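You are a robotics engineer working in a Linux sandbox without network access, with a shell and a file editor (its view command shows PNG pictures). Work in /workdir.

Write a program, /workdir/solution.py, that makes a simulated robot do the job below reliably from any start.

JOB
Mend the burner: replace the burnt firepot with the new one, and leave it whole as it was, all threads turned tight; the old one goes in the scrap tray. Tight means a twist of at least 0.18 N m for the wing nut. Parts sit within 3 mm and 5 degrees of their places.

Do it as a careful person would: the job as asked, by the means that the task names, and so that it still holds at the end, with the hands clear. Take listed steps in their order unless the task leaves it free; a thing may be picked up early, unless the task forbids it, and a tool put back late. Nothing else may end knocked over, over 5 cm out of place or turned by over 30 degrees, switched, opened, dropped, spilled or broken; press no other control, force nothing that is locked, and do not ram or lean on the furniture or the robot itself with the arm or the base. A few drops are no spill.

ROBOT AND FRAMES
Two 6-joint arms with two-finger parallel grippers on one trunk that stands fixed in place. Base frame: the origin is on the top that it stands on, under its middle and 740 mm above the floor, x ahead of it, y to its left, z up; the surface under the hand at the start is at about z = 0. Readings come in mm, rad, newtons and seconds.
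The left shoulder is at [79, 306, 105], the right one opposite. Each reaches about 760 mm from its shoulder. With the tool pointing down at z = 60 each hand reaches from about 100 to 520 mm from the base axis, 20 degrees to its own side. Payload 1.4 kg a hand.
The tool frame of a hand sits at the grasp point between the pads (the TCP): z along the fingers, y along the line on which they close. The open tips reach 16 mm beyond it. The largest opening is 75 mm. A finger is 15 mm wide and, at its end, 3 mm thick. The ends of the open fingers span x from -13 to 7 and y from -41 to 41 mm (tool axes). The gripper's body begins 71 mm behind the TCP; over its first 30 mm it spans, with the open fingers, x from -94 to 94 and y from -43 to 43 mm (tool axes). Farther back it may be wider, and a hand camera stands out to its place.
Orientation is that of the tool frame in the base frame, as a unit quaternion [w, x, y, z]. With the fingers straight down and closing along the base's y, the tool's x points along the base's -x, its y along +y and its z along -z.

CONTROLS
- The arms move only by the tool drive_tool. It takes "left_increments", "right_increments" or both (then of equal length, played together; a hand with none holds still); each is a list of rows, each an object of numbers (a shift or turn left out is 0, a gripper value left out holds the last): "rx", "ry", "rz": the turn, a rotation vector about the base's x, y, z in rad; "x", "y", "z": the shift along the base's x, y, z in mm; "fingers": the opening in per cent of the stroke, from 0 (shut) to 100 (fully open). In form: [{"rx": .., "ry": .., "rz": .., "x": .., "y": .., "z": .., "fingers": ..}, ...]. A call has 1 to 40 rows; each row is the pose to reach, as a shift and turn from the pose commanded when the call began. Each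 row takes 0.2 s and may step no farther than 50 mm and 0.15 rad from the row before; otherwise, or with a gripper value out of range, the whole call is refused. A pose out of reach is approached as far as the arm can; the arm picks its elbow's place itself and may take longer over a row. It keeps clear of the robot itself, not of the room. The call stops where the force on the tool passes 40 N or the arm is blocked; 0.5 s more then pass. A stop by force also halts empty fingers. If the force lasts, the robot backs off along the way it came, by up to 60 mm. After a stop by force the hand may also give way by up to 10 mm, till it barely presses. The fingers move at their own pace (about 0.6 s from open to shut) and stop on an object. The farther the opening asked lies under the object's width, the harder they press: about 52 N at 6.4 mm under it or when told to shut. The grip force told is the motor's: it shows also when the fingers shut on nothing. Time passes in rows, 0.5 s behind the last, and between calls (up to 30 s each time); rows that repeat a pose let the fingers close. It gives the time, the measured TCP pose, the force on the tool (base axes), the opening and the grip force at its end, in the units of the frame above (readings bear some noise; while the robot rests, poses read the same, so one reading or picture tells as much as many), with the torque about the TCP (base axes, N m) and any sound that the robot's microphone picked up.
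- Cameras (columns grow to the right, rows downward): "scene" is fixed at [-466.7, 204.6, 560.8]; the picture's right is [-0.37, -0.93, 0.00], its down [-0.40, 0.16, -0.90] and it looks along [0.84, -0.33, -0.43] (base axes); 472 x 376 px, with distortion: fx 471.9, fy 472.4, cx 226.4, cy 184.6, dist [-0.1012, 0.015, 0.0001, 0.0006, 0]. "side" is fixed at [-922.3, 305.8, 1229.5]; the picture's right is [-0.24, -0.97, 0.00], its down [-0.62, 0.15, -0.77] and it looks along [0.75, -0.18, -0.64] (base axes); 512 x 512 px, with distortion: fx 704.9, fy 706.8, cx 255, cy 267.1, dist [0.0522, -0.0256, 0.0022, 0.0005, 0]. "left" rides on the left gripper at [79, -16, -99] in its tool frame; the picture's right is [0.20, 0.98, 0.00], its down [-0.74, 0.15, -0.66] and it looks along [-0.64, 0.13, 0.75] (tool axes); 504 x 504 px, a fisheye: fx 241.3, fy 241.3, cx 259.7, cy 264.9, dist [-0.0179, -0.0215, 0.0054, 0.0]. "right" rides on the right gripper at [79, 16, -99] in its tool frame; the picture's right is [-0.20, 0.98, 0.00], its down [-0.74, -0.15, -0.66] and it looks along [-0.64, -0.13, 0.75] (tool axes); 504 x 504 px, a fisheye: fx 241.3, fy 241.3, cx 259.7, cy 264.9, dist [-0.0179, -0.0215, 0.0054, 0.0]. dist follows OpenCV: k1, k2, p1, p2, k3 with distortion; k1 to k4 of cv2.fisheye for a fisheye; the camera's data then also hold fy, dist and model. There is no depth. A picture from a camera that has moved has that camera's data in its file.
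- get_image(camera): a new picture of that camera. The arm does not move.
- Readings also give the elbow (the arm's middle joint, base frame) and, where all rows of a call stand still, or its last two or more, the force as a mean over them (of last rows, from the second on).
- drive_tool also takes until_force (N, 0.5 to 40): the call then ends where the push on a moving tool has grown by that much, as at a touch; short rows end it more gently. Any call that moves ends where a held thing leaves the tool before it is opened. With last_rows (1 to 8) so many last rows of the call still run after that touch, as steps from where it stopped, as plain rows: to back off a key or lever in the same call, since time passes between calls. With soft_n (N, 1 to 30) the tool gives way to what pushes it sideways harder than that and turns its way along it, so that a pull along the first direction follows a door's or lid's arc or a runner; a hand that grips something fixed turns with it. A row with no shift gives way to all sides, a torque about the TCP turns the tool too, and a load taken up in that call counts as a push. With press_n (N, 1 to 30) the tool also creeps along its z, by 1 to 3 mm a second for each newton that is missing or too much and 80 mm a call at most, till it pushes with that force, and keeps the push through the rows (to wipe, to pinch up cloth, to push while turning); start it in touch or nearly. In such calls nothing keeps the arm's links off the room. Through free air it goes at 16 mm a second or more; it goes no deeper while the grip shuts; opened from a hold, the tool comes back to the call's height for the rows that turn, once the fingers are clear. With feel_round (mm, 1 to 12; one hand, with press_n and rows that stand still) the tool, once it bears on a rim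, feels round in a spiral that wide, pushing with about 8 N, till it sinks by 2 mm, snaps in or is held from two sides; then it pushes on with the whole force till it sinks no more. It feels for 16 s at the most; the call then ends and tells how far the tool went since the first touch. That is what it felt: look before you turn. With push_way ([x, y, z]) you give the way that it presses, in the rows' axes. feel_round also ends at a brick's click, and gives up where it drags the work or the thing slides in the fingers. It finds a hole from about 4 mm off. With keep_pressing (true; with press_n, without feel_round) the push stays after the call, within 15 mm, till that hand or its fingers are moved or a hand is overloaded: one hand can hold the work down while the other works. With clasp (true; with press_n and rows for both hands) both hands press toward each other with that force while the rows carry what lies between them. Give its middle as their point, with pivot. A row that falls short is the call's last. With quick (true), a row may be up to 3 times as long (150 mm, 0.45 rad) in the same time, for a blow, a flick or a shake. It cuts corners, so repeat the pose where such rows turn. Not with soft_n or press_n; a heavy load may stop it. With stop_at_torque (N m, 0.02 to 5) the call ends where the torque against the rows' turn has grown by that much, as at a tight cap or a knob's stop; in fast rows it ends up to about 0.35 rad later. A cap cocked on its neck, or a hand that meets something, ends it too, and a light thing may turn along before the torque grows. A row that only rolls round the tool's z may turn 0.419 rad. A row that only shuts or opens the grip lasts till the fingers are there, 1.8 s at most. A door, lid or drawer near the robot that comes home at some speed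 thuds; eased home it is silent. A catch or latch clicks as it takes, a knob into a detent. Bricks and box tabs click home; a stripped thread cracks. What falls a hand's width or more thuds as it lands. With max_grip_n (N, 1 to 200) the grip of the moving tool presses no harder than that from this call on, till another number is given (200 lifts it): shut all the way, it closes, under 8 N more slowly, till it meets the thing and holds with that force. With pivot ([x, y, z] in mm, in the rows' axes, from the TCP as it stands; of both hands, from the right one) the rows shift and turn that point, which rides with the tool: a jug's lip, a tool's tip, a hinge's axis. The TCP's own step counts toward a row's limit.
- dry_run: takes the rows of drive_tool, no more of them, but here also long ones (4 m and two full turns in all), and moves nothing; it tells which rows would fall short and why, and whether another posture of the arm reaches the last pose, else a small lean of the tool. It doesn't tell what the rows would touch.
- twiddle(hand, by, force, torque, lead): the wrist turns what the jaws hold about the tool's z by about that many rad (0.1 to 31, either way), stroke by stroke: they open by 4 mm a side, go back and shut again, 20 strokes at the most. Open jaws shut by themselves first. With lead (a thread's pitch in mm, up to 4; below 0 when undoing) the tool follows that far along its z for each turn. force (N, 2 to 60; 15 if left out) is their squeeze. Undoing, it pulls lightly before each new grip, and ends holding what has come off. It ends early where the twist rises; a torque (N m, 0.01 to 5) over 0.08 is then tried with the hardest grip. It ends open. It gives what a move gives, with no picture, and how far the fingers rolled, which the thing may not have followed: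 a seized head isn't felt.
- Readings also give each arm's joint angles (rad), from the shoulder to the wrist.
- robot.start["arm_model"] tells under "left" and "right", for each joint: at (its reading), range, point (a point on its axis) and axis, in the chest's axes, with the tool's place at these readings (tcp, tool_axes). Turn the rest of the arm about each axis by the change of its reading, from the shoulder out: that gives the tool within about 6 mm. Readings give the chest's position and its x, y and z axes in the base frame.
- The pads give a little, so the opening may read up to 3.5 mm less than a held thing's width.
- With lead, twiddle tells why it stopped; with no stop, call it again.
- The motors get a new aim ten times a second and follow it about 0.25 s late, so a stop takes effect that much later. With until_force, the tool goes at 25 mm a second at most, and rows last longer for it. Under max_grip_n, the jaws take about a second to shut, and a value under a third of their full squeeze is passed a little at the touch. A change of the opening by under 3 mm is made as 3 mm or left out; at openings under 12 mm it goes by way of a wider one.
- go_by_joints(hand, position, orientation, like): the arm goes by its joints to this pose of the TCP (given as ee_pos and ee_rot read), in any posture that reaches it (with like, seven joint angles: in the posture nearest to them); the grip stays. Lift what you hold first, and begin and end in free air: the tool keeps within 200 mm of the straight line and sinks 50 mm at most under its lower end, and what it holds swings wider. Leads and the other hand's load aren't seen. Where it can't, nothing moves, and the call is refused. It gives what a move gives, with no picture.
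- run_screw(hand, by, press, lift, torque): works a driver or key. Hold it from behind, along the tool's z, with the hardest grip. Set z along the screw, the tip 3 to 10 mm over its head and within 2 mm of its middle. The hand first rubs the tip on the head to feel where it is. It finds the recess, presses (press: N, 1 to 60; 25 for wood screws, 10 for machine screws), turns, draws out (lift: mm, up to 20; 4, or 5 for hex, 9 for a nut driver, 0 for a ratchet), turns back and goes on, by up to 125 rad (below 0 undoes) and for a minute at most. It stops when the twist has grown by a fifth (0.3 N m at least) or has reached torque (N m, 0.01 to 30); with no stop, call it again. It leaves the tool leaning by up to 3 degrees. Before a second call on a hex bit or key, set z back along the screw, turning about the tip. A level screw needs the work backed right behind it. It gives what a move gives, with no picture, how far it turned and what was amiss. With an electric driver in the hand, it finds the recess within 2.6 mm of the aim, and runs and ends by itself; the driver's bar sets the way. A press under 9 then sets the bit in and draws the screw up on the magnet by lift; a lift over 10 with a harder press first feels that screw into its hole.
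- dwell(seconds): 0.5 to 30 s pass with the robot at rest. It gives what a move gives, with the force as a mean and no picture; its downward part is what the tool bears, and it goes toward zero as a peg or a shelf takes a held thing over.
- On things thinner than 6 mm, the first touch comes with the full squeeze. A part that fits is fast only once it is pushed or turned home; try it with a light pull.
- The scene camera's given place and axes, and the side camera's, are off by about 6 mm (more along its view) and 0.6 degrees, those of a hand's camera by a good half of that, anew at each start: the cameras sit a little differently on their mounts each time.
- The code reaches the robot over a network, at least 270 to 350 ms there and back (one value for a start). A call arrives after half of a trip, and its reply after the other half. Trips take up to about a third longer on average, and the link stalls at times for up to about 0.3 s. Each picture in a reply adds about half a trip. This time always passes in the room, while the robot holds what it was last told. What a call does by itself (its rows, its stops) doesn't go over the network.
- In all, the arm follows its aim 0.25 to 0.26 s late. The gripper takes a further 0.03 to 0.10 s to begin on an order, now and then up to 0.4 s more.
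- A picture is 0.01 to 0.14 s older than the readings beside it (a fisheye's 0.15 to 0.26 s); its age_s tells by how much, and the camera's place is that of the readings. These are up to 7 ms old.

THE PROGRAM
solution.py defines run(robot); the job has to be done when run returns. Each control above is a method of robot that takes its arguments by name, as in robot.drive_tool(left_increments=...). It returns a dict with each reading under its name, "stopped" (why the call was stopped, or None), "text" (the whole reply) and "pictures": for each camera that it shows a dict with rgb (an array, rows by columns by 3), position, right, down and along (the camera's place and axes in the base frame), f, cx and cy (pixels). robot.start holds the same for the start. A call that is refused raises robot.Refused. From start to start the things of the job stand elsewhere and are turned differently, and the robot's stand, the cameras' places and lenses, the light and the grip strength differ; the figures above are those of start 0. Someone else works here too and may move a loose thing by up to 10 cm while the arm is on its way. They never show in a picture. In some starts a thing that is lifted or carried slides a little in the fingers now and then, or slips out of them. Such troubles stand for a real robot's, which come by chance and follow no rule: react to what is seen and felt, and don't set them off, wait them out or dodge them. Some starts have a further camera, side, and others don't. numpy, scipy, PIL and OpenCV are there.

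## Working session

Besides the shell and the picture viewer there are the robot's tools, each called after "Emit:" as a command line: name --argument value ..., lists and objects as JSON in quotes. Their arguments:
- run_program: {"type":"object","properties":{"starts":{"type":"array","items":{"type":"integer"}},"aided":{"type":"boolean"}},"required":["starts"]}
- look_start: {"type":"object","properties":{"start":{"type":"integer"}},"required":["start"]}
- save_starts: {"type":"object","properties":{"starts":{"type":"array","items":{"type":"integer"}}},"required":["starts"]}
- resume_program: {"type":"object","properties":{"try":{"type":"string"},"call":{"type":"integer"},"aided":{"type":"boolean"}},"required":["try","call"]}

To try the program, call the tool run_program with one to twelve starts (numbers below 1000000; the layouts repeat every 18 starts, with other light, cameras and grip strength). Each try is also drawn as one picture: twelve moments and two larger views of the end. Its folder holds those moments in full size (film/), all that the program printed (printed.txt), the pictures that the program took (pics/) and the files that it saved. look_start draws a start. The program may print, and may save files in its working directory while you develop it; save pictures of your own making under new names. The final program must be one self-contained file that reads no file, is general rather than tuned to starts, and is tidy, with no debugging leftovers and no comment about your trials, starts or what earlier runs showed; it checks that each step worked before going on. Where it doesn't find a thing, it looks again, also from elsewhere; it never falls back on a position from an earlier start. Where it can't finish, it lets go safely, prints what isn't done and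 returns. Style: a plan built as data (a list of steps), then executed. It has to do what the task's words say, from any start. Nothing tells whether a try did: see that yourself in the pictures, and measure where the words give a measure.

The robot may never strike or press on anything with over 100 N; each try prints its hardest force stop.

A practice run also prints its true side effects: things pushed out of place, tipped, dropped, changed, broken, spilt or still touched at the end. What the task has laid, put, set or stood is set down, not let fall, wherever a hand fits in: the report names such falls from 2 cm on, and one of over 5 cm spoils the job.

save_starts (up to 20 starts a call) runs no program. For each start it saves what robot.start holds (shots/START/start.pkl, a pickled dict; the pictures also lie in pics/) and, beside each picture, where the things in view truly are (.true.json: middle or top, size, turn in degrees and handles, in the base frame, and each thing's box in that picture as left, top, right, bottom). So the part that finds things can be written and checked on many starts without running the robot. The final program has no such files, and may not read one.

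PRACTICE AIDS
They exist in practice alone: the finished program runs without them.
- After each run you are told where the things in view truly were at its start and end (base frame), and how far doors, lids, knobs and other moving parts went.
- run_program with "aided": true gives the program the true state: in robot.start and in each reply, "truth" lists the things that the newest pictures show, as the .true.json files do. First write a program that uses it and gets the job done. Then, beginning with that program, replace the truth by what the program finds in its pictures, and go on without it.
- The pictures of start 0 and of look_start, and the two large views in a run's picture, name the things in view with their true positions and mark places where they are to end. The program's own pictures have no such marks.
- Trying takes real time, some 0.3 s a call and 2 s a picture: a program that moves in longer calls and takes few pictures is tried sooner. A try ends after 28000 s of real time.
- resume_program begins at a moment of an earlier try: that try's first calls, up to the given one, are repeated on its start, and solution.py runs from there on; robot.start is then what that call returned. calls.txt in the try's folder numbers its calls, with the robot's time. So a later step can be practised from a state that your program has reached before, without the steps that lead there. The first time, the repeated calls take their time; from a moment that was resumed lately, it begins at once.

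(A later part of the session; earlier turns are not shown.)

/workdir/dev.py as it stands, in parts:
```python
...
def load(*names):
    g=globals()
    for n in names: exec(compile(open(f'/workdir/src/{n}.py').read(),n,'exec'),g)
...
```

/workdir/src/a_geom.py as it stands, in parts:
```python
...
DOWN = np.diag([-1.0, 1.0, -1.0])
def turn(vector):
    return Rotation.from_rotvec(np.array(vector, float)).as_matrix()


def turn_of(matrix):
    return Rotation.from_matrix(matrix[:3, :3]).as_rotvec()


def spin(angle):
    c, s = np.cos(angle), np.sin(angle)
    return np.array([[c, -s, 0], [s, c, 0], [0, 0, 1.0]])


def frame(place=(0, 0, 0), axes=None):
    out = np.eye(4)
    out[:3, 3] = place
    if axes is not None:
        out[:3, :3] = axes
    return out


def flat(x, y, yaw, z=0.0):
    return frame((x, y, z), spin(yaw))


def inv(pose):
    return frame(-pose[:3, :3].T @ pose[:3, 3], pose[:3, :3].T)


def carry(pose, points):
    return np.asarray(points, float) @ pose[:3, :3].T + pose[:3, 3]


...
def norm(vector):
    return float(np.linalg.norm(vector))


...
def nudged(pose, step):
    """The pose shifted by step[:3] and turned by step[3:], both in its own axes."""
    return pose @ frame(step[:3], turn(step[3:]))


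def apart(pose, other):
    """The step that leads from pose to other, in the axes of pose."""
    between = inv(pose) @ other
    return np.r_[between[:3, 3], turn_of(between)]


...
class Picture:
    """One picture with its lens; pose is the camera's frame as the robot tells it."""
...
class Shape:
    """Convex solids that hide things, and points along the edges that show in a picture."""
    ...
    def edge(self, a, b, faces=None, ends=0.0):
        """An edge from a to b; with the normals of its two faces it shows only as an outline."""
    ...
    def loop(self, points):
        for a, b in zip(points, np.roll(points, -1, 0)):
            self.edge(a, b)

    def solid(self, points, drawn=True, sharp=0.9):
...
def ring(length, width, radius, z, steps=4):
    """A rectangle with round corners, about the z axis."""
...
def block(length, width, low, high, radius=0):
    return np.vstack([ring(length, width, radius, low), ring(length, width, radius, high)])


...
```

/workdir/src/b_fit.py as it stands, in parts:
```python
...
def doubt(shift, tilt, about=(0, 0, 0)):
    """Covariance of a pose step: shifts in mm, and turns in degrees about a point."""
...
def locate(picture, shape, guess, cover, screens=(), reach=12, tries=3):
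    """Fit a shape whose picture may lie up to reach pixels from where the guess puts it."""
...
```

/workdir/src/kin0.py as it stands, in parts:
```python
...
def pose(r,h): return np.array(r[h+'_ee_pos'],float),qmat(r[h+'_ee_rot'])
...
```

```bash
cd /workdir && cat > src/c_arm.py <<'E'
# ---------------------------------------------------------------- the arms' geometry

JOINT_AXES = np.eye(3)[[2, 1, 1, 1, 0, 2]]
JOINT_STEPS = np.array([[0, 0, 0], [20, 0, 0], [0, 0, 264], [245, 0, 60], [0, 0, -74], [0, 0, 0.0]])
TCP_STEP = np.array([-44, 0, -166.3])
JOINT_ZEROS = np.array([0, 0, 1, 1, 1, 0]) * np.pi / 2


class Linkage:
    """One arm's kinematics; its six angles turn about the base's z, y, y, y, x and z when all are zero."""

    def __init__(self, start, side):
        model = start["arm_model"][side]
        self.foot = frame(start["chest position"], np.array(start["chest axes"], float).T) @ frame(
            np.r_[model["point"][0][:2], 0])
        mirror = np.sign(model["axis"][0][2])
        self.signs = np.array([mirror, 1, 1, 1, -mirror, -mirror])
        self.low, self.high = np.sort([self.angles(ends) for ends in np.array(model["range"]).T], 0)

    def angles(self, readings):
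        return (np.delete(np.array(readings, float), 2) - JOINT_ZEROS) * self.signs

    def links(self, angles):
        """The frame of each joint, then the tool's."""
        out = [self.foot]
        for step, axis, angle in zip(JOINT_STEPS, JOINT_AXES, angles):
            out.append(out[-1] @ frame(step, turn(axis * angle)))
        return out[1:] + [out[-1] @ frame(TCP_STEP, DOWN)]

    def tool(self, angles):
        return self.links(angles)[-1]

    def solve(self, pose):
        """The angles for a tool pose, elbow up, and how far (rad) they keep inside their ranges."""
        local = inv(self.foot) @ pose
        axes = local[:3, :3] @ DOWN
        wrist = local[:3, 3] - axes @ TCP_STEP
        swing = np.arctan2(wrist[1], wrist[0])
        rest = spin(-swing) @ axes
        pitch = np.arctan2(rest[0, 2], rest[2, 2])
        out = np.hypot(wrist[0], wrist[1]) - JOINT_STEPS[1, 0] - JOINT_STEPS[4, 2] * np.sin(pitch)
        up = wrist[2] - JOINT_STEPS[4, 2] * np.cos(pitch)
        upper, lower, span = norm(JOINT_STEPS[2]), norm(JOINT_STEPS[3]), np.hypot(out, up)
        bend = np.arccos(np.clip((span ** 2 - upper ** 2 - lower ** 2) / (2 * upper * lower), -1, 1))
        shoulder = np.arctan2(out, up) - np.arctan2(lower * np.sin(bend), upper + lower * np.cos(bend))
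        elbow = bend - np.arctan2(JOINT_STEPS[3, 0], JOINT_STEPS[3, 2])
        angles = np.array([swing, shoulder, elbow, pitch - shoulder - elbow,
                           -np.arcsin(np.clip(rest[1, 2], -1, 1)), np.arctan2(rest[1, 0], rest[1, 1])])
        room = min((angles - self.low).min(), (self.high - angles).min(), (upper + lower - 12 - span) / 100)
        return angles, room
E
cat > src/rec.py <<'E'
import pickle as _pk, time as _tm
class Recorder:
    """Development only: keeps every call and reply."""
    def __init__(self, robot):
        self.robot=robot; self.start=robot.start; self.Refused=robot.Refused; self.log=[('start',{},robot.start)]
    def __getattr__(self,name):
        f=getattr(self.robot,name)
        def call(**k):
            r=f(**k); self.log.append((name,k,r)); return r
        return call
    def save(self):
        _pk.dump(self.log,open('log.pkl','wb'))
E
cat > src/exp3.py <<'E'
def tool_of(r,h):
    q=r[h+'_ee_rot']; return frame(r[h+'_ee_pos'],Rotation.from_quat(list(q[1:])+list(q[:1])).as_matrix())
def run(robot):
    robot=Recorder(robot); r=robot.start
    rng=np.random.default_rng(1)
    T={t['name']:t for t in robot.start['truth'] if 'centre' in t}
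    c=np.array(T['baffle bar']['centre']); 
    h='left' if c[1]>60 else 'right'
    K=Linkage(r,h); cmd=tool_of(r,h)
    def go(goal,hold=0):
        nonlocal r,cmd
        a=K.solve(cmd)[0]; b=K.solve(goal)[0]
        n=int(max(1,np.ceil(np.abs(b-a).max()/0.07),np.ceil(norm(goal[:3,3]-cmd[:3,3])/30)))
        path=[K.tool(a+(b-a)*i/n) for i in range(1,n+1)]
        while path:
            rows=[dict(zip(['x','y','z','rx','ry','rz'],map(float,np.r_[P[:3,3]-cmd[:3,3],turn_of(P[:3,:3]@cmd[:3,:3].T)]))) for P in path[:40]]
            r=robot.drive_tool(**{h+'_increments':rows}); cmd=path[:40][-1]; path=path[40:]
            robot.log[-1][1]['cmd']=cmd
            if r['stopped']: print(r['text'])
    up=cmd.copy(); up[2,3]=150; go(up)
    n=0
    while n<24:
        p=c+np.r_[rng.uniform(-90,70,2),0]; p[2]=rng.uniform(145,175)
        d=p[:2]-K.foot[:2,3]
        G=frame(p,turn(np.r_[rng.normal(0,.06,2),0])@spin(np.arctan2(d[1],d[0])+rng.uniform(-2,2))@DOWN)
        if K.solve(G)[1]<0.03: continue
        n+=1
        go(G); robot.get_image(camera=h)
        if n%4==0:
            for k in range(3):
                e=K.solve(G)[0]-K.angles(r[h+'_joint angles'])
                go(K.tool(K.solve(cmd)[0]+e))
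            robot.get_image(camera=h)
    robot.save()
E
cat src/a_geom.py src/c_arm.py src/rec.py src/exp3.py > solution.py
python3 - <<'E'
from dev import *
load('c_arm')
r=pickle.load(open(f'shots/0/start.pkl','rb'))
for h in('left','right'):
    K=Linkage(r,h); q=K.angles(r[h+'_joint angles']); print(q,K.solve(tool_of(r,h)),apart(K.tool(q),tool_of(r,h)),K.low,K.high)
    q=np.array([.3,.2,-.2,-.3,.4,1.]); print(K.solve(K.tool(q)))
E
```

```text
Traceback (most recent call last):
  File "<stdin>", line 5, in <module>
NameError: name 'Linkage' is not defined
```

Emit:
run_program --starts '[2,9,12,16,10,7]' --aided true

```text
start 2: the program ran to its end; ended at 143 s after 75 calls; force stops 0; side effects: none; picture: runs/004_start2/film.png
truly, at the start (base frame, mm): burner base middle [303.0, -61.0, 48.0], turned -68.0 degrees; new firepot middle [408.0, -207.0, 30.0], turned 22.0 degrees; baffle bar middle [289.0, -67.0, 92.0], turned -68.0 degrees; wing nut middle [263.0, -4.0, 98.0], turned -68.0 degrees; wing nut middle [314.0, -130.0, 98.0], turned -68.0 degrees; burnt firepot middle [289.0, -67.0, 52.0], turned -68.0 degrees; scrap tray top [743.0, -276.0, 4.0], turned 82.0 degrees; white tile shard middle [304.0, 374.0, 9.0], turned -136.0 degrees; leaflet middle [549.0, 60.0, 133.0], turned -31.0 degrees; scrap tray middle [743.0, -276.0, 11.0], turned 82.0 degrees
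truly, at the end (base frame, mm): burner base middle [303.0, -61.0, 48.0], turned -68.0 degrees; new firepot middle [408.0, -207.0, 30.0], turned 22.0 degrees; baffle bar middle [289.0, -67.0, 92.0], turned -68.0 degrees; wing nut middle [263.0, -4.0, 98.0], turned -68.0 degrees; wing nut middle [314.0, -130.0, 98.0], turned -68.0 degrees; burnt firepot middle [289.0, -67.0, 52.0], turned -68.0 degrees; scrap tray top [743.0, -276.0, 4.0], turned 82.0 degrees; white tile shard middle [304.0, 374.0, 9.0], turned -136.0 degrees; leaflet middle [549.0, 60.0, 133.0], turned -31.0 degrees

start 9: the program ran to its end; ended at 132 s after 73 calls; force stops 0; side effects: none; picture: runs/004_start9/film.png
truly, at the start (base frame, mm): burner base middle [268.0, -122.0, 48.0], turned -96.0 degrees; new firepot middle [499.0, -327.0, 30.0], turned 51.0 degrees; baffle bar middle [253.0, -120.0, 92.0], turned -96.0 degrees; wing nut middle [260.0, -52.0, 98.0], turned -96.0 degrees; wing nut middle [246.0, -188.0, 98.0], turned -96.0 degrees; burnt firepot middle [253.0, -120.0, 52.0], turned -96.0 degrees; scrap tray top [300.0, -335.0, 4.0], turned -76.0 degrees; scrap tray middle [300.0, -335.0, 11.0], turned -76.0 degrees; white tile shard middle [680.0, 250.0, 9.0], turned 179.0 degrees; leaflet middle [709.0, -159.0, 133.0], turned -96.0 degrees
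truly, at the end (base frame, mm): burner base middle [268.0, -122.0, 48.0], turned -96.0 degrees; new firepot middle [499.0, -327.0, 30.0], turned 51.0 degrees; baffle bar middle [253.0, -120.0, 92.0], turned -96.0 degrees; wing nut middle [260.0, -52.0, 98.0], turned -96.0 degrees; wing nut middle [246.0, -188.0, 98.0], turned -96.0 degrees; burnt firepot middle [253.0, -120.0, 52.0], turned -96.0 degrees; scrap tray top [300.0, -335.0, 4.0], turned -76.0 degrees; scrap tray middle [300.0, -335.0, 11.0], turned -76.0 degrees; white tile shard middle [680.0, 250.0, 9.0], turned 179.0 degrees; leaflet middle [709.0, -159.0, 133.0], turned -96.0 degrees

start 12: the program ran to its end; ended at 137 s after 73 calls; force stops 0; side effects: none; picture: runs/004_start12/film.png
truly, at the start (base frame, mm): burner base middle [304.0, -141.0, 48.0], turned -79.0 degrees; new firepot middle [226.0, -433.0, 30.0], turned -127.0 degrees; baffle bar middle [289.0, -144.0, 92.0], turned -79.0 degrees; wing nut middle [276.0, -77.0, 98.0], turned -79.0 degrees; wing nut middle [303.0, -211.0, 98.0], turned -79.0 degrees; burnt firepot middle [289.0, -144.0, 52.0], turned -79.0 degrees; scrap tray top [477.0, -562.0, 4.0], turned -16.0 degrees; leaflet middle [650.0, -256.0, 133.0], turned -79.0 degrees; scrap tray middle [477.0, -562.0, 11.0], turned -16.0 degrees; white tile shard middle [680.0, 250.0, 9.0], turned 179.0 degrees
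truly, at the end (base frame, mm): burner base middle [304.0, -141.0, 48.0], turned -79.0 degrees; new firepot middle [226.0, -433.0, 30.0], turned -127.0 degrees; baffle bar middle [289.0, -144.0, 92.0], turned -79.0 degrees; wing nut middle [276.0, -77.0, 98.0], turned -79.0 degrees; wing nut middle [303.0, -211.0, 98.0], turned -79.0 degrees; burnt firepot middle [289.0, -144.0, 52.0], turned -79.0 degrees; scrap tray top [477.0, -562.0, 4.0], turned -16.0 degrees; white tile shard middle [680.0, 250.0, 9.0], turned 179.0 degrees; leaflet middle [650.0, -256.0, 133.0], turned -79.0 degrees; scrap tray middle [477.0, -562.0, 11.0], turned -16.0 degrees

start 16: the program ran to its end; ended at 131 s after 73 calls; force stops 0; side effects: none; picture: runs/004_start16/film.png
truly, at the start (base frame, mm): burner base middle [324.0, -146.0, 48.0], turned -81.0 degrees; new firepot middle [352.0, -353.0, 30.0], turned -116.0 degrees; baffle bar middle [309.0, -148.0, 92.0], turned -81.0 degrees; wing nut middle [299.0, -81.0, 98.0], turned -81.0 degrees; wing nut middle [320.0, -215.0, 98.0], turned -81.0 degrees; burnt firepot middle [309.0, -148.0, 52.0], turned -81.0 degrees; scrap tray top [338.0, -577.0, 4.0], turned 23.0 degrees; leaflet middle [698.0, -225.0, 133.0], turned -92.0 degrees; white tile shard middle [680.0, 250.0, 9.0], turned 179.0 degrees; scrap tray middle [338.0, -577.0, 11.0], turned 23.0 degrees
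truly, at the end (base frame, mm): burner base middle [324.0, -146.0, 48.0], turned -81.0 degrees; new firepot middle [352.0, -353.0, 30.0], turned -116.0 degrees; baffle bar middle [309.0, -148.0, 92.0], turned -81.0 degrees; wing nut middle [299.0, -81.0, 98.0], turned -81.0 degrees; wing nut middle [320.0, -215.0, 98.0], turned -81.0 degrees; burnt firepot middle [309.0, -148.0, 52.0], turned -81.0 degrees; scrap tray top [338.0, -577.0, 4.0], turned 23.0 degrees; white tile shard middle [680.0, 250.0, 9.0], turned 179.0 degrees; leaflet middle [698.0, -225.0, 133.0], turned -92.0 degrees; scrap tray middle [338.0, -577.0, 11.0], turned 23.0 degrees

start 10: the program ran to its end; ended at 135 s after 74 calls; force stops 0; side effects: none; picture: runs/004_start10/film.png
truly, at the start (base frame, mm): burner base middle [272.0, 325.0, 48.0], turned -90.0 degrees; new firepot middle [408.0, 297.0, 30.0], turned -112.0 degrees; baffle bar middle [257.0, 326.0, 92.0], turned -90.0 degrees; wing nut middle [257.0, 394.0, 98.0], turned -90.0 degrees; wing nut middle [256.0, 258.0, 98.0], turned -90.0 degrees; burnt firepot middle [257.0, 326.0, 52.0], turned -90.0 degrees; scrap tray top [534.0, -29.0, 4.0], turned 13.0 degrees; leaflet middle [687.0, 374.0, 133.0], turned -100.0 degrees; scrap tray middle [534.0, -29.0, 11.0], turned 13.0 degrees
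truly, at the end (base frame, mm): burner base middle [272.0, 325.0, 48.0], turned -90.0 degrees; new firepot middle [408.0, 297.0, 30.0], turned -112.0 degrees; baffle bar middle [257.0, 326.0, 92.0], turned -90.0 degrees; wing nut middle [257.0, 394.0, 98.0], turned -90.0 degrees; wing nut middle [256.0, 258.0, 98.0], turned -90.0 degrees; burnt firepot middle [257.0, 326.0, 52.0], turned -90.0 degrees; scrap tray top [534.0, -29.0, 4.0], turned 13.0 degrees; scrap tray middle [534.0, -29.0, 11.0], turned 13.0 degrees

start 7: the program ran to its end; ended at 132 s after 75 calls; force stops 0; side effects: none; picture: runs/004_start7/film.png
truly, at the start (base frame, mm): burner base middle [251.0, 82.0, 48.0], turned -92.0 degrees; new firepot middle [369.0, -102.0, 30.0], turned -4.0 degrees; baffle bar middle [236.0, 82.0, 92.0], turned -92.0 degrees; wing nut middle [238.0, 150.0, 98.0], turned -92.0 degrees; wing nut middle [234.0, 14.0, 98.0], turned -92.0 degrees; burnt firepot middle [236.0, 82.0, 52.0], turned -92.0 degrees; scrap tray top [510.0, -273.0, 4.0], turned 12.0 degrees; scrap tray middle [510.0, -273.0, 11.0], turned 12.0 degrees; white tile shard middle [163.0, 516.0, 9.0], turned -136.0 degrees; leaflet middle [548.0, 154.0, 133.0], turned -38.0 degrees
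truly, at the end (base frame, mm): burner base middle [251.0, 82.0, 48.0], turned -92.0 degrees; new firepot middle [369.0, -102.0, 30.0], turned -4.0 degrees; baffle bar middle [236.0, 82.0, 92.0], turned -92.0 degrees; wing nut middle [238.0, 150.0, 98.0], turned -92.0 degrees; wing nut middle [234.0, 14.0, 98.0], turned -92.0 degrees; burnt firepot middle [236.0, 82.0, 52.0], turned -92.0 degrees; scrap tray top [510.0, -273.0, 4.0], turned 12.0 degrees; scrap tray middle [510.0, -273.0, 11.0], turned 12.0 degrees; leaflet middle [554.0, 144.0, 133.0], turned -37.0 degrees; white tile shard middle [163.0, 516.0, 9.0], turned -136.0 degrees
```

```bash
cd /workdir && cat > src/d_models.py <<'E'
# ---------------------------------------------------------------- the things of the job (mm)

BASE_TOP, POT_SEAT, BAR_SEAT, NUT_SEAT, STUD_TOP, STUD_X = 50.0, 22.0, 82.0, 87.0, 95.0, 68.0
POT_HEIGHT, TIP = 60.0, 16.0


def base_shape():
    shape = Shape().solid(block(180, 104, 0, BASE_TOP))
    shape.solid(carry(frame((0, 52, 25), turn([-np.pi / 2, 0, 0])), rod(17, 0, 30)), drawn=False)
    for x in (-STUD_X, STUD_X):
        shape.solid(rod(7, BASE_TOP, BAR_SEAT, 8) + [x, 0, 0], drawn=False)
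    return shape


def pot_shape(whole=True):
    shape = Shape().solid(block(90, 54, 28, POT_HEIGHT, 8))
    shape.loop(ring(84, 48, 6, POT_HEIGHT))
    return shape.solid(block(82, 46, 0, 28, 6)) if whole else shape


def bar_shape():
    shape = Shape().solid(block(164, 28, 0, 5), drawn=False)
    shape.solid(np.vstack([ring(50, 28, 0, 5), ring(32, 28, 0, 20)]), drawn=False)
    shape.loop(ring(164, 28, 0, 5))
    shape.loop(ring(32, 28, 0, 20.3))
    return shape


def finger_shape(gap):
    """Both fingers at this opening and the gripper's body, in the tool's frame."""
    shape = Shape(2.0)
    for side in (-1, 1):
        def at(*points):
            return (np.array(points, float) + [0, gap / 2, 0]) * [1, side, 1]
        tip = [[7, 0.1, 15], [7.5, 2.8, 15], [-3.6, 0.1, 15], [-3.6, 2.8, 15]]
        knee = [[7.7, 0, -13], [7.8, 7.6, -13], [-16.3, 0.1, 0.5], [-28, 1, -13], [-24, 7, -13]]
        root = [[8, 0, -43], [7.9, 19.9, -42.6], [-43.5, 2, -29.5], [-66, 2, -56], [-60, 25, -56], [8, 27, -60],
                [8, 0, -60]]
        shape.solid(at(*tip, *knee), drawn=False)
        shape.solid(at(*knee, *root), drawn=False)
        shape.solid(at([8, 0, -58], [8, 28, -58], [-66, 0, -56], [-66, 28, -56], [-20, 0, -90], [-20, 26, -90],
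                       [-66, 0, -90]), drawn=False)
        for a, b in ((tip[0], tip[1]), (tip[1], knee[1]), (knee[1], root[1])):
            shape.edge(*at(a, b))
        for a, b in ((tip[0], tip[2]), (tip[2], knee[2]), (knee[2], root[2])):
            shape.edge(*at(a, b), faces=[[-0.7, 0, 0.7], [0, -side, 0]])
    shape.solid(block(84, 100, -200, -66) - [44, 0, 0], drawn=False)
    return shape
E
cat >> dev.py <<'E'
load('c_arm','d_models')
def whole():
    return base_shape().add(pot_shape(False),frame((0,0,22))).add(bar_shape(),frame((0,0,82)))
def truth(r,name):
    t=[t for t in r['truth'] if t['name']==name and 'centre' in t][0]
    return flat(t['centre'][0],t['centre'][1],np.radians(t['yaw']))
E
cat > t5.py <<'E'
from dev import *
out={}
for s in (2,9,12,16,10,7):
    log=pickle.load(open(f'runs/004_start{s}/log.pkl','rb')); r=log[0][2]
    B=truth(r,'baffle bar'); h='left' if B[1,3]>60 else 'right'; K=Linkage(r,h)
    views=[];moves=[]
    for n,k,rr in log[1:]:
        if n=='drive_tool': r=rr; moves.append((k['cmd'],rr)); 
        else: views.append((Picture(rr['pictures'][h]),r,len(moves)-1))
    M0=inv(tool_of(views[0][1],h))@views[0][0].pose
    F=finger_shape(75); Ms=[]
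    for p,r,_ in views[:8]:
        G=inv(M0); f=locate(p,F,G,doubt(3.5,.25,M0[:3,3]),reach=14); Ms.append(apart(M0,inv(f.pose)))
    Ms=np.array(Ms); print(s,h,np.median(Ms,0)*[1,1,1,57,57,57],Ms.std(0)*[1,1,1,57,57,57],f.share)
    M=nudged(M0,np.median(Ms,0)); W=whole(); data=[]
    for p,r,i in views:
        T=inv(tool_of(r,h)@M)@B
        f=locate(p,W,T,doubt(6,3,inv(T)[:3,3]),[(F,inv(M),1.5)],reach=30)
        true=B@inv(f.pose)@inv(M); read=p.pose@inv(M0)
        data.append(dict(q=K.angles(r[h+'_joint angles']),true=true,read=read,share=f.share,count=f.count,cover=f.cover,i=i,r=r,fit=f.pose))
        if s==2: print(round(f.share,2),round(f.count),data[-1]['q'],true[:3,3]-read[:3,3],np.degrees(K.solve(true)[0]-K.solve(read)[0]))
    out[s]=dict(data=data,moves=moves,h=h,start=log[0][2],B=B,M=M)
pickle.dump(out,open('err.pkl','wb'))
E
python3 t5.py
```

```text
2 right [-0.59  0.69 -2.7  -0.04 -0.01 -0.01] [0.15 0.14 0.17 0.05 0.05 0.05] 0.8351441624664975
0.68 277 [ 0.89  0.38 -0.31 -0.09  0.02 -0.33] [-0.63  0.23 -1.05] [-0.55 -0.29  0.73 -0.55  1.26 -0.25]
0.73 344 [ 1.15  0.04  0.08 -0.12  0.01  1.25] [-5.86 -0.06 -3.29] [ 0.13 -0.54  1.08 -0.61  1.54 -0.89]
0.77 308 [ 1.17  0.22 -0.14 -0.11 -0.03  1.07] [-4.23  0.09 -3.18] [-0.28 -0.08  0.54 -0.19  1.83 -0.37]
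0.66 185 [ 0.71 -0.01  0.08 -0.1   0.03 -0.07] [-3.49  1.45 -0.19] [-0.26 -0.9   0.92 -0.58  1.51 -0.04]
0.68 187 [ 0.7  -0.02  0.09 -0.11  0.04 -0.07] [-2.68  1.13  0.17] [-0.58 -0.71  0.68 -0.41  1.66 -0.13]
0.66 218 [ 0.59 -0.04  0.13 -0.11 -0.08 -0.79] [-2.97  0.86  0.28] [-0.67 -0.95  0.93 -0.54  1.8   0.32]
0.68 296 [ 0.57  0.27 -0.18 -0.1  -0.02 -0.29] [-1.32  0.76  0.46] [-0.68 -0.55  0.62 -0.45  1.74  0.17]
0.67 196 [ 0.92  0.05  0.1  -0.12 -0.05  0.22] [-3.78  1.1  -1.5 ] [-0.32 -0.69  0.88 -0.62  1.61 -0.43]
0.78 306 [ 0.83  0.04  0.09 -0.12  0.05  1.83] [-6.07  1.36 -1.67] [ 0.12 -0.75  0.96 -0.35  1.65 -0.59]
0.8 311 [ 0.83  0.04  0.08 -0.12  0.06  1.84] [-6.08  1.03 -1.69] [ 0.08 -0.92  1.15 -0.48  1.64 -0.52]
0.63 226 [ 0.83  0.18 -0.08 -0.16 -0.07  0.18] [-3.03  0.94 -1.63] [-0.35 -0.6   0.95 -0.65  1.5  -0.37]
0.79 355 [ 0.54  0.22 -0.1  -0.13 -0.05 -1.13] [-1.34 -0.39  1.07] [-0.89 -0.37  0.45 -0.12  1.84  0.55]
0.68 274 [ 0.81  0.15 -0.01 -0.21 -0.06  0.81] [-3.83  1.04 -2.25] [-0.28 -0.47  0.79 -0.44  1.6  -0.57]
0.72 288 [ 0.66  0.34 -0.23 -0.08 -0.01 -1.24] [-1.15 -0.43  0.63] [-0.66 -0.58  0.87 -0.49  1.48  0.22]
0.74 286 [ 0.66  0.35 -0.24 -0.08 -0.01 -1.26] [-1.1  -0.56  0.74] [-0.71 -0.6   0.9  -0.5   1.56  0.27]
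0.71 221 [ 0.6   0.04  0.12 -0.2   0.01 -0.12] [-2.2  1.8  0. ] [-0.48 -0.45  0.5  -0.33  1.68  0.08]
0.79 321 [ 0.55  0.18 -0.03 -0.28 -0.06 -1.43] [-2.41 -1.07  1.19] [-0.8  -0.61  0.69 -0.1   1.76  0.44]
0.66 255 [ 0.83 -0.1   0.25 -0.22 -0.08 -1.75] [-2.79 -1.77 -0.33] [-0.73 -0.87  1.05 -0.29  1.45  0.12]
0.73 174 [ 0.75 -0.11  0.16 -0.08 -0.05 -0.54] [-2.86  1.38 -0.07] [-0.46 -0.5   0.53 -0.28  1.6   0.08]
0.72 174 [ 0.75 -0.11  0.15 -0.07 -0.04 -0.53] [-2.66  1.4   0.23] [-0.58 -0.41  0.41 -0.17  1.72  0.07]
0.63 254 [ 0.57  0.23 -0.11 -0.16 -0.02  0.19] [-1.84  1.41 -0.89] [-0.62 -0.52  0.74 -0.57  1.89  0.11]
0.75 295 [ 0.63  0.1   0.01 -0.12 -0.02 -1.64] [-1.63 -1.68  0.98] [-0.98 -0.81  0.94 -0.35  1.62  0.35]
0.79 307 [ 0.99  0.12 -0.03 -0.09  0.01  1.65] [-4.96 -0.14 -2.54] [-0.17 -0.56  0.95 -0.41  1.72 -0.67]
0.72 292 [ 0.67  0.3  -0.19 -0.09 -0.05 -1.34] [-2.13 -0.56  0.95] [-0.65 -0.69  0.92 -0.39  1.61  0.27]
0.75 298 [ 0.67  0.31 -0.2  -0.1  -0.05 -1.35] [-0.92 -1.53  0.53] [-0.92 -0.48  0.76 -0.25  1.66  0.26]
0.73 285 [ 0.28  0.18 -0.04 -0.15  0.07 -1.64] [-2.28 -0.13  2.91] [-0.74 -0.92  0.81 -0.32  1.64  0.59]
0.7 195 [ 0.71 -0.09  0.22 -0.13 -0.08 -0.85] [-2.17  0.24 -0.18] [-0.87 -0.83  0.88 -0.51  1.67 -0.03]
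0.68 249 [ 1.01  0.1   0.03 -0.28 -0.07  0.04] [-2.86  0.05 -1.45] [-0.29 -0.31  0.61 -0.25  1.22 -0.44]
0.78 306 [ 0.96  0.19 -0.05 -0.11 -0.01  1.5 ] [-5.66  1.35 -2.63] [ 0.09 -0.4   0.79 -0.37  1.68 -0.61]
0.77 306 [ 0.96  0.2  -0.06 -0.1  -0.    1.51] [-5.96  1.55 -2.62] [ 0.12 -0.46  0.87 -0.44  1.74 -0.62]
9 right [-4.15  2.63  3.36 -0.24  0.04  0.16] [0.1  0.1  0.09 0.06 0.04 0.03] 0.8989656159883229
12 right [-8.35  0.29  1.69 -0.   -0.13 -0.12] [0.04 0.06 0.06 0.03 0.01 0.03] 0.9488993116561426
16 right [-1.22  0.96  4.9  -0.12  0.07  0.33] [0.04 0.04 0.1  0.02 0.01 0.01] 0.8613699789285993
10 left [ 1.92 -2.07  3.47 -0.26  0.09  0.17] [0.09 0.08 0.07 0.03 0.03 0.03] 0.9549426099040911
7 left [5.38 0.35 0.02 0.05 0.18 0.11] [0.06 0.1  0.13 0.05 0.02 0.03] 0.9740496633975131
```

```bash
cd /workdir && cat > t6.py <<'E'
from dev import *
D=pickle.load(open('err.pkl','rb'))
def gravity(K,q):
    L=K.links(q); ms=[(carry(L[1],[0,0,130]),1.47),(carry(L[2],[125,0,55]),0.98),(carry(L[3],[20,0,-50]),0.47),(carry(L[4],[0,0,-20]),0.4),(carry(L[5],[-10,0,-80]),0.75)]
    first=[0,0,1,2,3,4]
    return np.array([sum(np.cross(c-L[j][:3,3],[0,0,-m*9.81e-3])@(L[j][:3,:3]@JOINT_AXES[j]) for c,m in ms[first[j]:]) for j in range(6)])
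for s,d in D.items():
    K=Linkage(d['start'],d['h']); data=[x for x in d['data'] if x['share']>.5 and x['count']>150]
    for x in data:
        x['q']=K.solve(x['read'])[0]; x['g']=gravity(K,x['q'])
        x['dir']=np.clip((K.solve(d['moves'][x['i']][0])[0]-x['q'])/0.003,-1,1)
        x['W']=np.linalg.cholesky(np.linalg.inv(x['cover']+doubt(.1,.02))).T
    for mode in('off','off+mount','off+mount+grav','all'):
        def pred(v,x):
            q=x['q']+v[:6]+v[15:21]*x['g']+v[21:27]*x['dir']
            return inv(nudged(K.tool(q),v[9:15])@d['M'])@d['B']@flat(*v[6:9])
        sg=np.r_[np.radians([3]*6),.4,.4,.005,np.array([1,1,1,.005,.005,.005])*(1 if mode!='off' else 1e-3),np.full(6,.01 if mode in('off+mount+grav','all') else 1e-6),np.full(6,.005 if mode=='all' else 1e-6)]
        def res(u):
            v=u*sg
            return np.concatenate([x['W']@apart(x['fit'],pred(v,x)) for x in data]+[u])
        R=least_squares(res,np.zeros(27),loss='soft_l1'); v=R.x*sg
        e=np.array([(x['fit']@inv(pred(v,x))) for x in data]); e=np.array([apart(np.eye(4),d['M']@t@inv(d['M'])) for t in e])*[1,1,1,57,57,57]
        print(s,mode,len(data),round(R.cost),e.std(0))
        if mode!='off': print('    off',np.degrees(v[:6]),'B',v[6:9]*[1,1,57],'mount',v[9:15]*[1,1,1,57,57,57],'\n    grav',np.degrees(v[15:21]),'back',np.degrees(v[21:27])) if mode=='all' else print('    off',np.degrees(v[:6]),'mount',v[9:15]*[1,1,1,57,57,57])
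E
python3 t6.py
```

```text
2 off 30 597 [0.93 0.62 0.67 0.23 0.19 0.19]
2 off+mount 30 319 [0.72 0.47 0.81 0.2  0.18 0.19]
    off [-0.53 -0.71  1.29 -0.7   1.77 -0.15] mount [-1.91 -0.17 -1.44 -0.05 -0.12  0.01]
2 off+mount+grav 30 285 [0.7  0.5  0.72 0.21 0.17 0.19]
    off [-0.57 -1.25  1.   -0.32  1.8  -0.05] mount [-1.92 -0.11  0.85 -0.04 -0.09  0.01]
2 all 30 221 [0.74 0.49 0.7  0.22 0.21 0.1 ]
    off [-0.66 -0.53 -0.14 -0.17  1.86 -0.04] B [-0.27  1.28 -0.19] mount [-1.94 -0.05  1.33 -0.01 -0.05  0.  ] 
    grav [-0.    0.01  0.11  0.61  0.5   0.1 ] back [-0.12  0.04 -0.   -0.01 -0.05 -0.06]
9 off 30 598 [0.89 0.73 0.55 0.26 0.37 0.19]
9 off+mount 30 400 [0.72 0.56 0.59 0.2  0.3  0.18]
    off [-0.94 -0.41  3.12 -0.2   1.67 -0.45] mount [-0.82  0.15 -8.82 -0.19 -0.27 -0.01]
9 off+mount+grav 30 365 [0.67 0.5  0.59 0.19 0.28 0.19]
    off [-0.75 -0.76 -2.16  0.88  1.64 -0.37] mount [-0.55  0.05 -3.45 -0.18 -0.1   0.  ]
9 all 30 290 [0.66 0.36 0.57 0.2  0.29 0.11]
    off [-0.74 -0.72 -1.11  1.58  1.68 -0.33] B [  0.81 -10.4   -0.23] mount [-0.48  0.05 -0.22 -0.16 -0.1   0.  ] 
    grav [ 0.    0.04  0.44  1.39  1.6  -0.13] back [-0.15  0.01  0.01 -0.06 -0.04 -0.11]
12 off 30 665 [0.96 0.9  0.49 0.23 0.22 0.22]
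12 off+mount 30 362 [0.67 0.6  0.43 0.19 0.19 0.22]
    off [-1.52 -0.42  2.17  0.49  1.75 -0.23] mount [-1.68  1.31 -5.44 -0.11 -0.15 -0.05]
12 off+mount+grav 30 322 [0.57 0.59 0.37 0.19 0.19 0.22]
    off [-1.53 -0.62  1.84  1.2   1.78 -0.12] mount [-1.47  1.19 -1.73 -0.08 -0.11 -0.05]
12 all 30 224 [0.51 0.44 0.34 0.19 0.19 0.11]
    off [-1.58 -0.28  1.96  1.39  1.75 -0.12] B [ 0.05 -5.9  -0.86] mount [-1.5   1.14 -1.13 -0.11 -0.1  -0.05] 
    grav [ 0.    0.02 -0.2   1.61  0.7   0.01] back [-0.15 -0.02  0.01 -0.02 -0.05 -0.13]
16 off 30 639 [0.78 1.01 0.45 0.19 0.19 0.18]
16 off+mount 30 380 [0.73 0.62 0.42 0.19 0.19 0.18]
    off [ 0.09 -0.64  2.24  1.5  -0.63  0.84] mount [-1.83  0.61 -4.    0.01 -0.09 -0.04]
16 off+mount+grav 30 338 [0.66 0.56 0.4  0.2  0.18 0.18]
    off [ 0.17 -1.    2.98  2.29 -0.63  0.88] mount [-1.79  0.74  0.3   0.01 -0.05 -0.04]
16 all 30 276 [0.52 0.56 0.4  0.21 0.18 0.13]
    off [ 0.18 -0.93  1.66  3.01 -0.63  1.01] B [  0.3  -14.69   0.18] mount [-2.16  0.91  3.49  0.06 -0.   -0.05] 
    grav [ 0.    0.03 -0.19  1.32  0.19 -0.08] back [-0.14 -0.02 -0.03 -0.06 -0.07 -0.08]
10 off 9 296 [2.44 2.86 1.38 0.7  0.73 0.19]
10 off+mount 9 262 [2.71 3.24 1.41 0.7  0.65 0.2 ]
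    off [ 0.26 -1.53  1.71 -3.62 -3.2  -7.69] mount [-3.83 -2.03 -3.51  0.01 -0.82  0.08]
10 off+mount+grav 9 256 [2.56 3.08 1.49 0.7  0.64 0.19]
    off [ 0.18 -2.09 -2.2  -3.05 -3.23 -7.67] mount [-3.34 -1.99 -0.56  0.04 -0.54  0.08]
10 all 9 240 [2.17 2.66 1.37 0.74 0.58 0.2 ]
    off [ 0.2  -1.29  0.52 -2.92 -2.91 -6.78] B [-0.01  7.02  0.07] mount [-0.96 -3.6  -0.35  0.19 -0.76  0.09] 
    grav [-0.   -0.11  0.13 -0.21  3.11  0.04] back [-0.03 -0.23 -0.36 -0.01 -0.11  0.08]
7 off 30 687 [1.24 1.11 0.91 0.21 0.35 0.18]
7 off+mount 30 351 [1.   0.6  0.71 0.21 0.36 0.19]
    off [-0.83 -0.01 -0.22 -3.08  1.11  1.37] mount [-1.5  -2.13  0.1  -0.16 -0.06  0.05]
7 off+mount+grav 30 328 [0.97 0.63 0.69 0.18 0.37 0.18]
    off [-0.84 -0.39  2.21 -3.24  1.14  1.37] mount [-1.57 -1.95  0.12 -0.15 -0.02  0.05]
7 all 30 290 [0.93 0.63 0.69 0.19 0.36 0.11]
    off [-0.75  0.12  2.2  -3.29  1.13  1.32] B [ 2.88 12.33 -0.07] mount [-1.69 -2.03 -0.21 -0.15  0.    0.05] 
    grav [-0.    0.01 -0.47  0.7   0.2   0.02] back [-0.11  0.01 -0.01 -0.03 -0.03 -0.06]
```

```bash
cd /workdir && cat > t7.py <<'E'
from dev import *
D=pickle.load(open('err.pkl','rb'))
exec(open('t6.py').read().split('for s,d in')[0])
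for s,d in D.items():
    K=Linkage(d['start'],d['h']); h=d['h']
    C=np.array([K.solve(c)[0] for c,r in d['moves']]); Q=np.array([K.angles(r[h+'_joint angles']) for c,r in d['moves']])
    G=np.array([gravity(K,q) for q in Q])
    E=(Q-C)[1:]; dq=np.diff(Q,axis=0); G=G[1:]
    out=[]
    for j in range(6):
        m=np.abs(dq[:,j])>.03
        A=np.c_[np.ones(m.sum()),np.sign(dq[m,j])]
        x=np.linalg.lstsq(A,E[m,j],rcond=None)[0]; out.append([x[0],x[1],np.std(E[m,j]-A@x)])
    print(s,'bias',np.array(out)[:,0]*1000,'dead',np.array(out)[:,1]*1000,'res',np.array(out)[:,2]*1000)
    if s==2:
        for i in range(18): print(np.round(1000*np.diff(C,axis=0)[i]).astype(int),np.round(1000*dq[i]).astype(int),np.round(1000*E[i]).astype(int),d['moves'][i+1][1][h+'_force'],d['moves'][i+1][1][h+'_ft_torque'],d['moves'][i+1][1]['t'])
E
python3 t7.py
```

```text
2 bias [ 0.19 -0.91  2.32  0.14 -1.56 -1.25] dead [-3.97 -9.69 -8.8  -4.09 -5.44 -6.29] res [1.49 2.92 3.79 2.31 1.61 2.93]
[ 887  -86  101  -59   18 -324] [ 883  -65   81  -47   18 -321] [-3  7 -2  3 -2  2] [1.0, 0.9, -0.9] [-0.03, -0.07, 0.06] 4.5
[ 256 -344  398  -35  -14 1593] [ 258 -342  394  -35  -12 1580] [ -1   8  -6   3   1 -11] [2.4, 2.7, 1.9] [-0.03, 0.08, -0.08] 10.3
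[  25  195 -242   17  -48 -192] [  23  176 -223    7  -44 -180] [ -3 -10  13  -7   5   1] [-1.9, -4.7, -3.5] [0.03, -0.01, 0.06] 12.3
[ -476  -238   236     3    79 -1139] [ -466  -225   221    10    66 -1140] [ 8  3 -2  0 -8  0] [2.0, 3.5, 1.4] [0.0, -0.04, 0.06] 16.9
[-8 -3  2  0  8  0] [-12   0   0   0  13   0] [ 3  6 -5  0 -4  0] [0.7, 1.4, 1.3] [-0.01, -0.05, -0.01] 18.4
[ 4 -3  2  0 -5  0] [1 0 0 0 0 0] [ 0  8 -7  1  1  0] [0.9, 0.8, 1.0] [0.03, -0.01, 0.0] 19.3
[ 3 -3  2  0 -5  0] [ 2 -8  7 -2 -2  0] [-2  3 -2 -1  3  0] [1.0, 1.8, 2.2] [-0.01, 0.01, 0.0] 20.3
[-107  -24   44   -4 -126 -728] [-103  -21   40    0 -126 -722] [ 2  6 -6  2  4  6] [-0.1, -0.3, 0.9] [0.0, -0.01, 0.03] 23.8
[ -25  326 -328   14   73  516] [ -23  307 -307    9   63  504] [  4 -13  15  -3  -6  -6] [-4.1, -1.1, -3.4] [0.0, 0.0, 0.0] 26.6
[ 354 -239  302  -32  -42  508] [ 344 -217  278  -23  -31  508] [-6  9 -9  6  4 -6] [1.9, 2.2, 2.2] [0.02, 0.02, -0.03] 29.4
[ -98   -8  -21    3  112 1616] [ -89  -10   -2   -3  104 1613] [ 3  7 10  0 -4 -8] [-0.3, 0.4, -1.1] [-0.03, -0.01, -0.02] 35.4
[ -3  -7 -10   0   4   8] [ -3  -5 -10   0   2  10] [ 4  9  9 -1 -6 -7] [-0.5, 0.1, -1.9] [-0.01, -0.01, -0.04] 36.9
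[ 0 -2  0  0  2 -2] [0 0 0 0 0 0] [ 4 11  9 -1 -8 -5] [-0.4, 0.6, -2.2] [0.02, -0.04, -0.02] 37.9
[ 0 -2  0  0  2 -2] [ 2 -2  0  0  0  0] [  6  11   9  -2 -10  -3] [-0.5, -0.9, -2.1] [0.01, -0.03, 0.01] 38.8
[   12   162  -167   -40  -136 -1663] [    3   141  -164   -35  -122 -1658] [ -3 -10  12   4   4   2] [-3.9, -4.3, -3.2] [-0.01, 0.07, 0.05] 45.0
[ -297    44   -15    31    20 -1316] [ -290    46   -20    26    12 -1314] [ 4 -8  6 -1 -4  4] [-0.6, 0.2, -1.2] [-0.04, -0.03, 0.03] 50.0
[ 273  -91  103  -81  -11 1957] [ 267  -75   93  -75   -7 1944] [-2  7 -4  5  0 -9] [2.6, 1.0, 1.4] [-0.04, 0.03, -0.06] 56.8
[ -150   206  -233   130    56 -2078] [ -145   188  -220   124    47 -2059] [  3 -11   9  -2  -9  10] [-3.2, -2.1, -2.0] [0.02, -0.01, 0.04] 64.0
9 bias [-0.64 -1.77  3.04  0.32 -1.41  0.75] dead [ -4.51 -10.08  -9.64  -6.91  -4.72  -7.2 ] res [2.09 3.03 3.29 2.08 2.16 3.04]
12 bias [-1.05 -1.07  5.35 -2.11  0.72  1.16] dead [-3.5  -9.24 -9.25 -5.08 -5.64 -8.11] res [2.38 2.2  2.66 2.25 2.12 3.25]
16 bias [-1.49 -0.25  3.25 -0.8   0.4   1.41] dead [ -5.43 -11.51 -11.89  -5.08  -6.33  -7.89] res [2.38 3.02 3.1  4.34 2.98 3.55]
10 bias [ 1.1   0.1   1.69  0.45 -0.61 -1.78] dead [-5.21 -8.49 -8.91 -3.51 -7.89 -6.62] res [3.32 3.44 4.57 3.2  2.09 3.86]
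7 bias [ 0.91  0.12  0.48  2.89  0.03 -0.8 ] dead [-5.6  -8.32 -8.92 -6.14 -7.53 -7.83] res [3.21 2.   3.36 2.31 3.71 3.49]
```

```bash
cd /workdir && cat > t7.py <<'E'
from dev import *
D=pickle.load(open('err.pkl','rb'))
for s,d in D.items():
    K=Linkage(d['start'],d['h']); h=d['h']
    C=np.array([K.solve(c)[0] for c,r in d['moves']]); Q=np.array([K.angles(r[h+'_joint angles']) for c,r in d['moves']])
    tau=[]
    for q,(c,r) in zip(Q,d['moves']):
        L=K.links(q); F=np.array(r[h+'_force']); M=np.array(r[h+'_ft_torque'])
        tau.append([(np.cross(L[-1][:3,3]-L[j][:3,3],F)/1000+M)@(L[j][:3,:3]@JOINT_AXES[j]) for j in range(6)])
    tau=np.array(tau);E=Q-C; o=[]
    for j in range(6):
        A=np.c_[E[:,j],np.ones(len(E))]; x=np.linalg.lstsq(A,tau[:,j],rcond=None)[0]; o.append([x[0],x[1]/x[0]*1000,np.std(tau[:,j]-A@x)/x[0]*1000])
    print(s,*np.array(o).T)
E
python3 t7.py
```

```text
2 [ 42.78 -24.9  104.03   7.65  -7.63   7.11] [ 0.35 -5.44 -1.77 28.91 -1.09  3.08] [  4.14 -11.84   5.5   92.61 -15.96  14.16]
9 [ 14.36 -32.08 101.97 -64.32  11.01   5.54] [ 5.25 -1.76 -0.38 -1.22  2.98  0.42] [11.69 -6.32  5.78 -8.56 12.42 17.78]
12 [ 18.52 -25.73  99.08 -76.74   6.38   1.96] [-0.96 -1.78 -4.56  2.48 -1.03 -4.13] [10.06 -7.31  5.65 -8.37 21.8  56.81]
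16 [ 36.37 -28.26  99.33 -34.46  -1.99   5.92] [ 0.96 -3.8  -1.13  0.58 -1.53 -2.36] [  5.61  -7.82   5.04 -21.84 -71.25  19.47]
10 [ 27.36 -27.99  85.64 -14.66   2.04   6.86] [-2.92 -2.34 -0.36  1.3  -1.58  0.02] [  5.97  -6.66   7.08 -39.43  92.27  12.01]
7 [ 20.67 -23.17  96.14   6.01  -3.33   3.11] [ 0.64 -3.87  0.31 -6.74  1.55  1.02] [  9.2  -11.08   6.24 110.55 -37.37  32.39]
```

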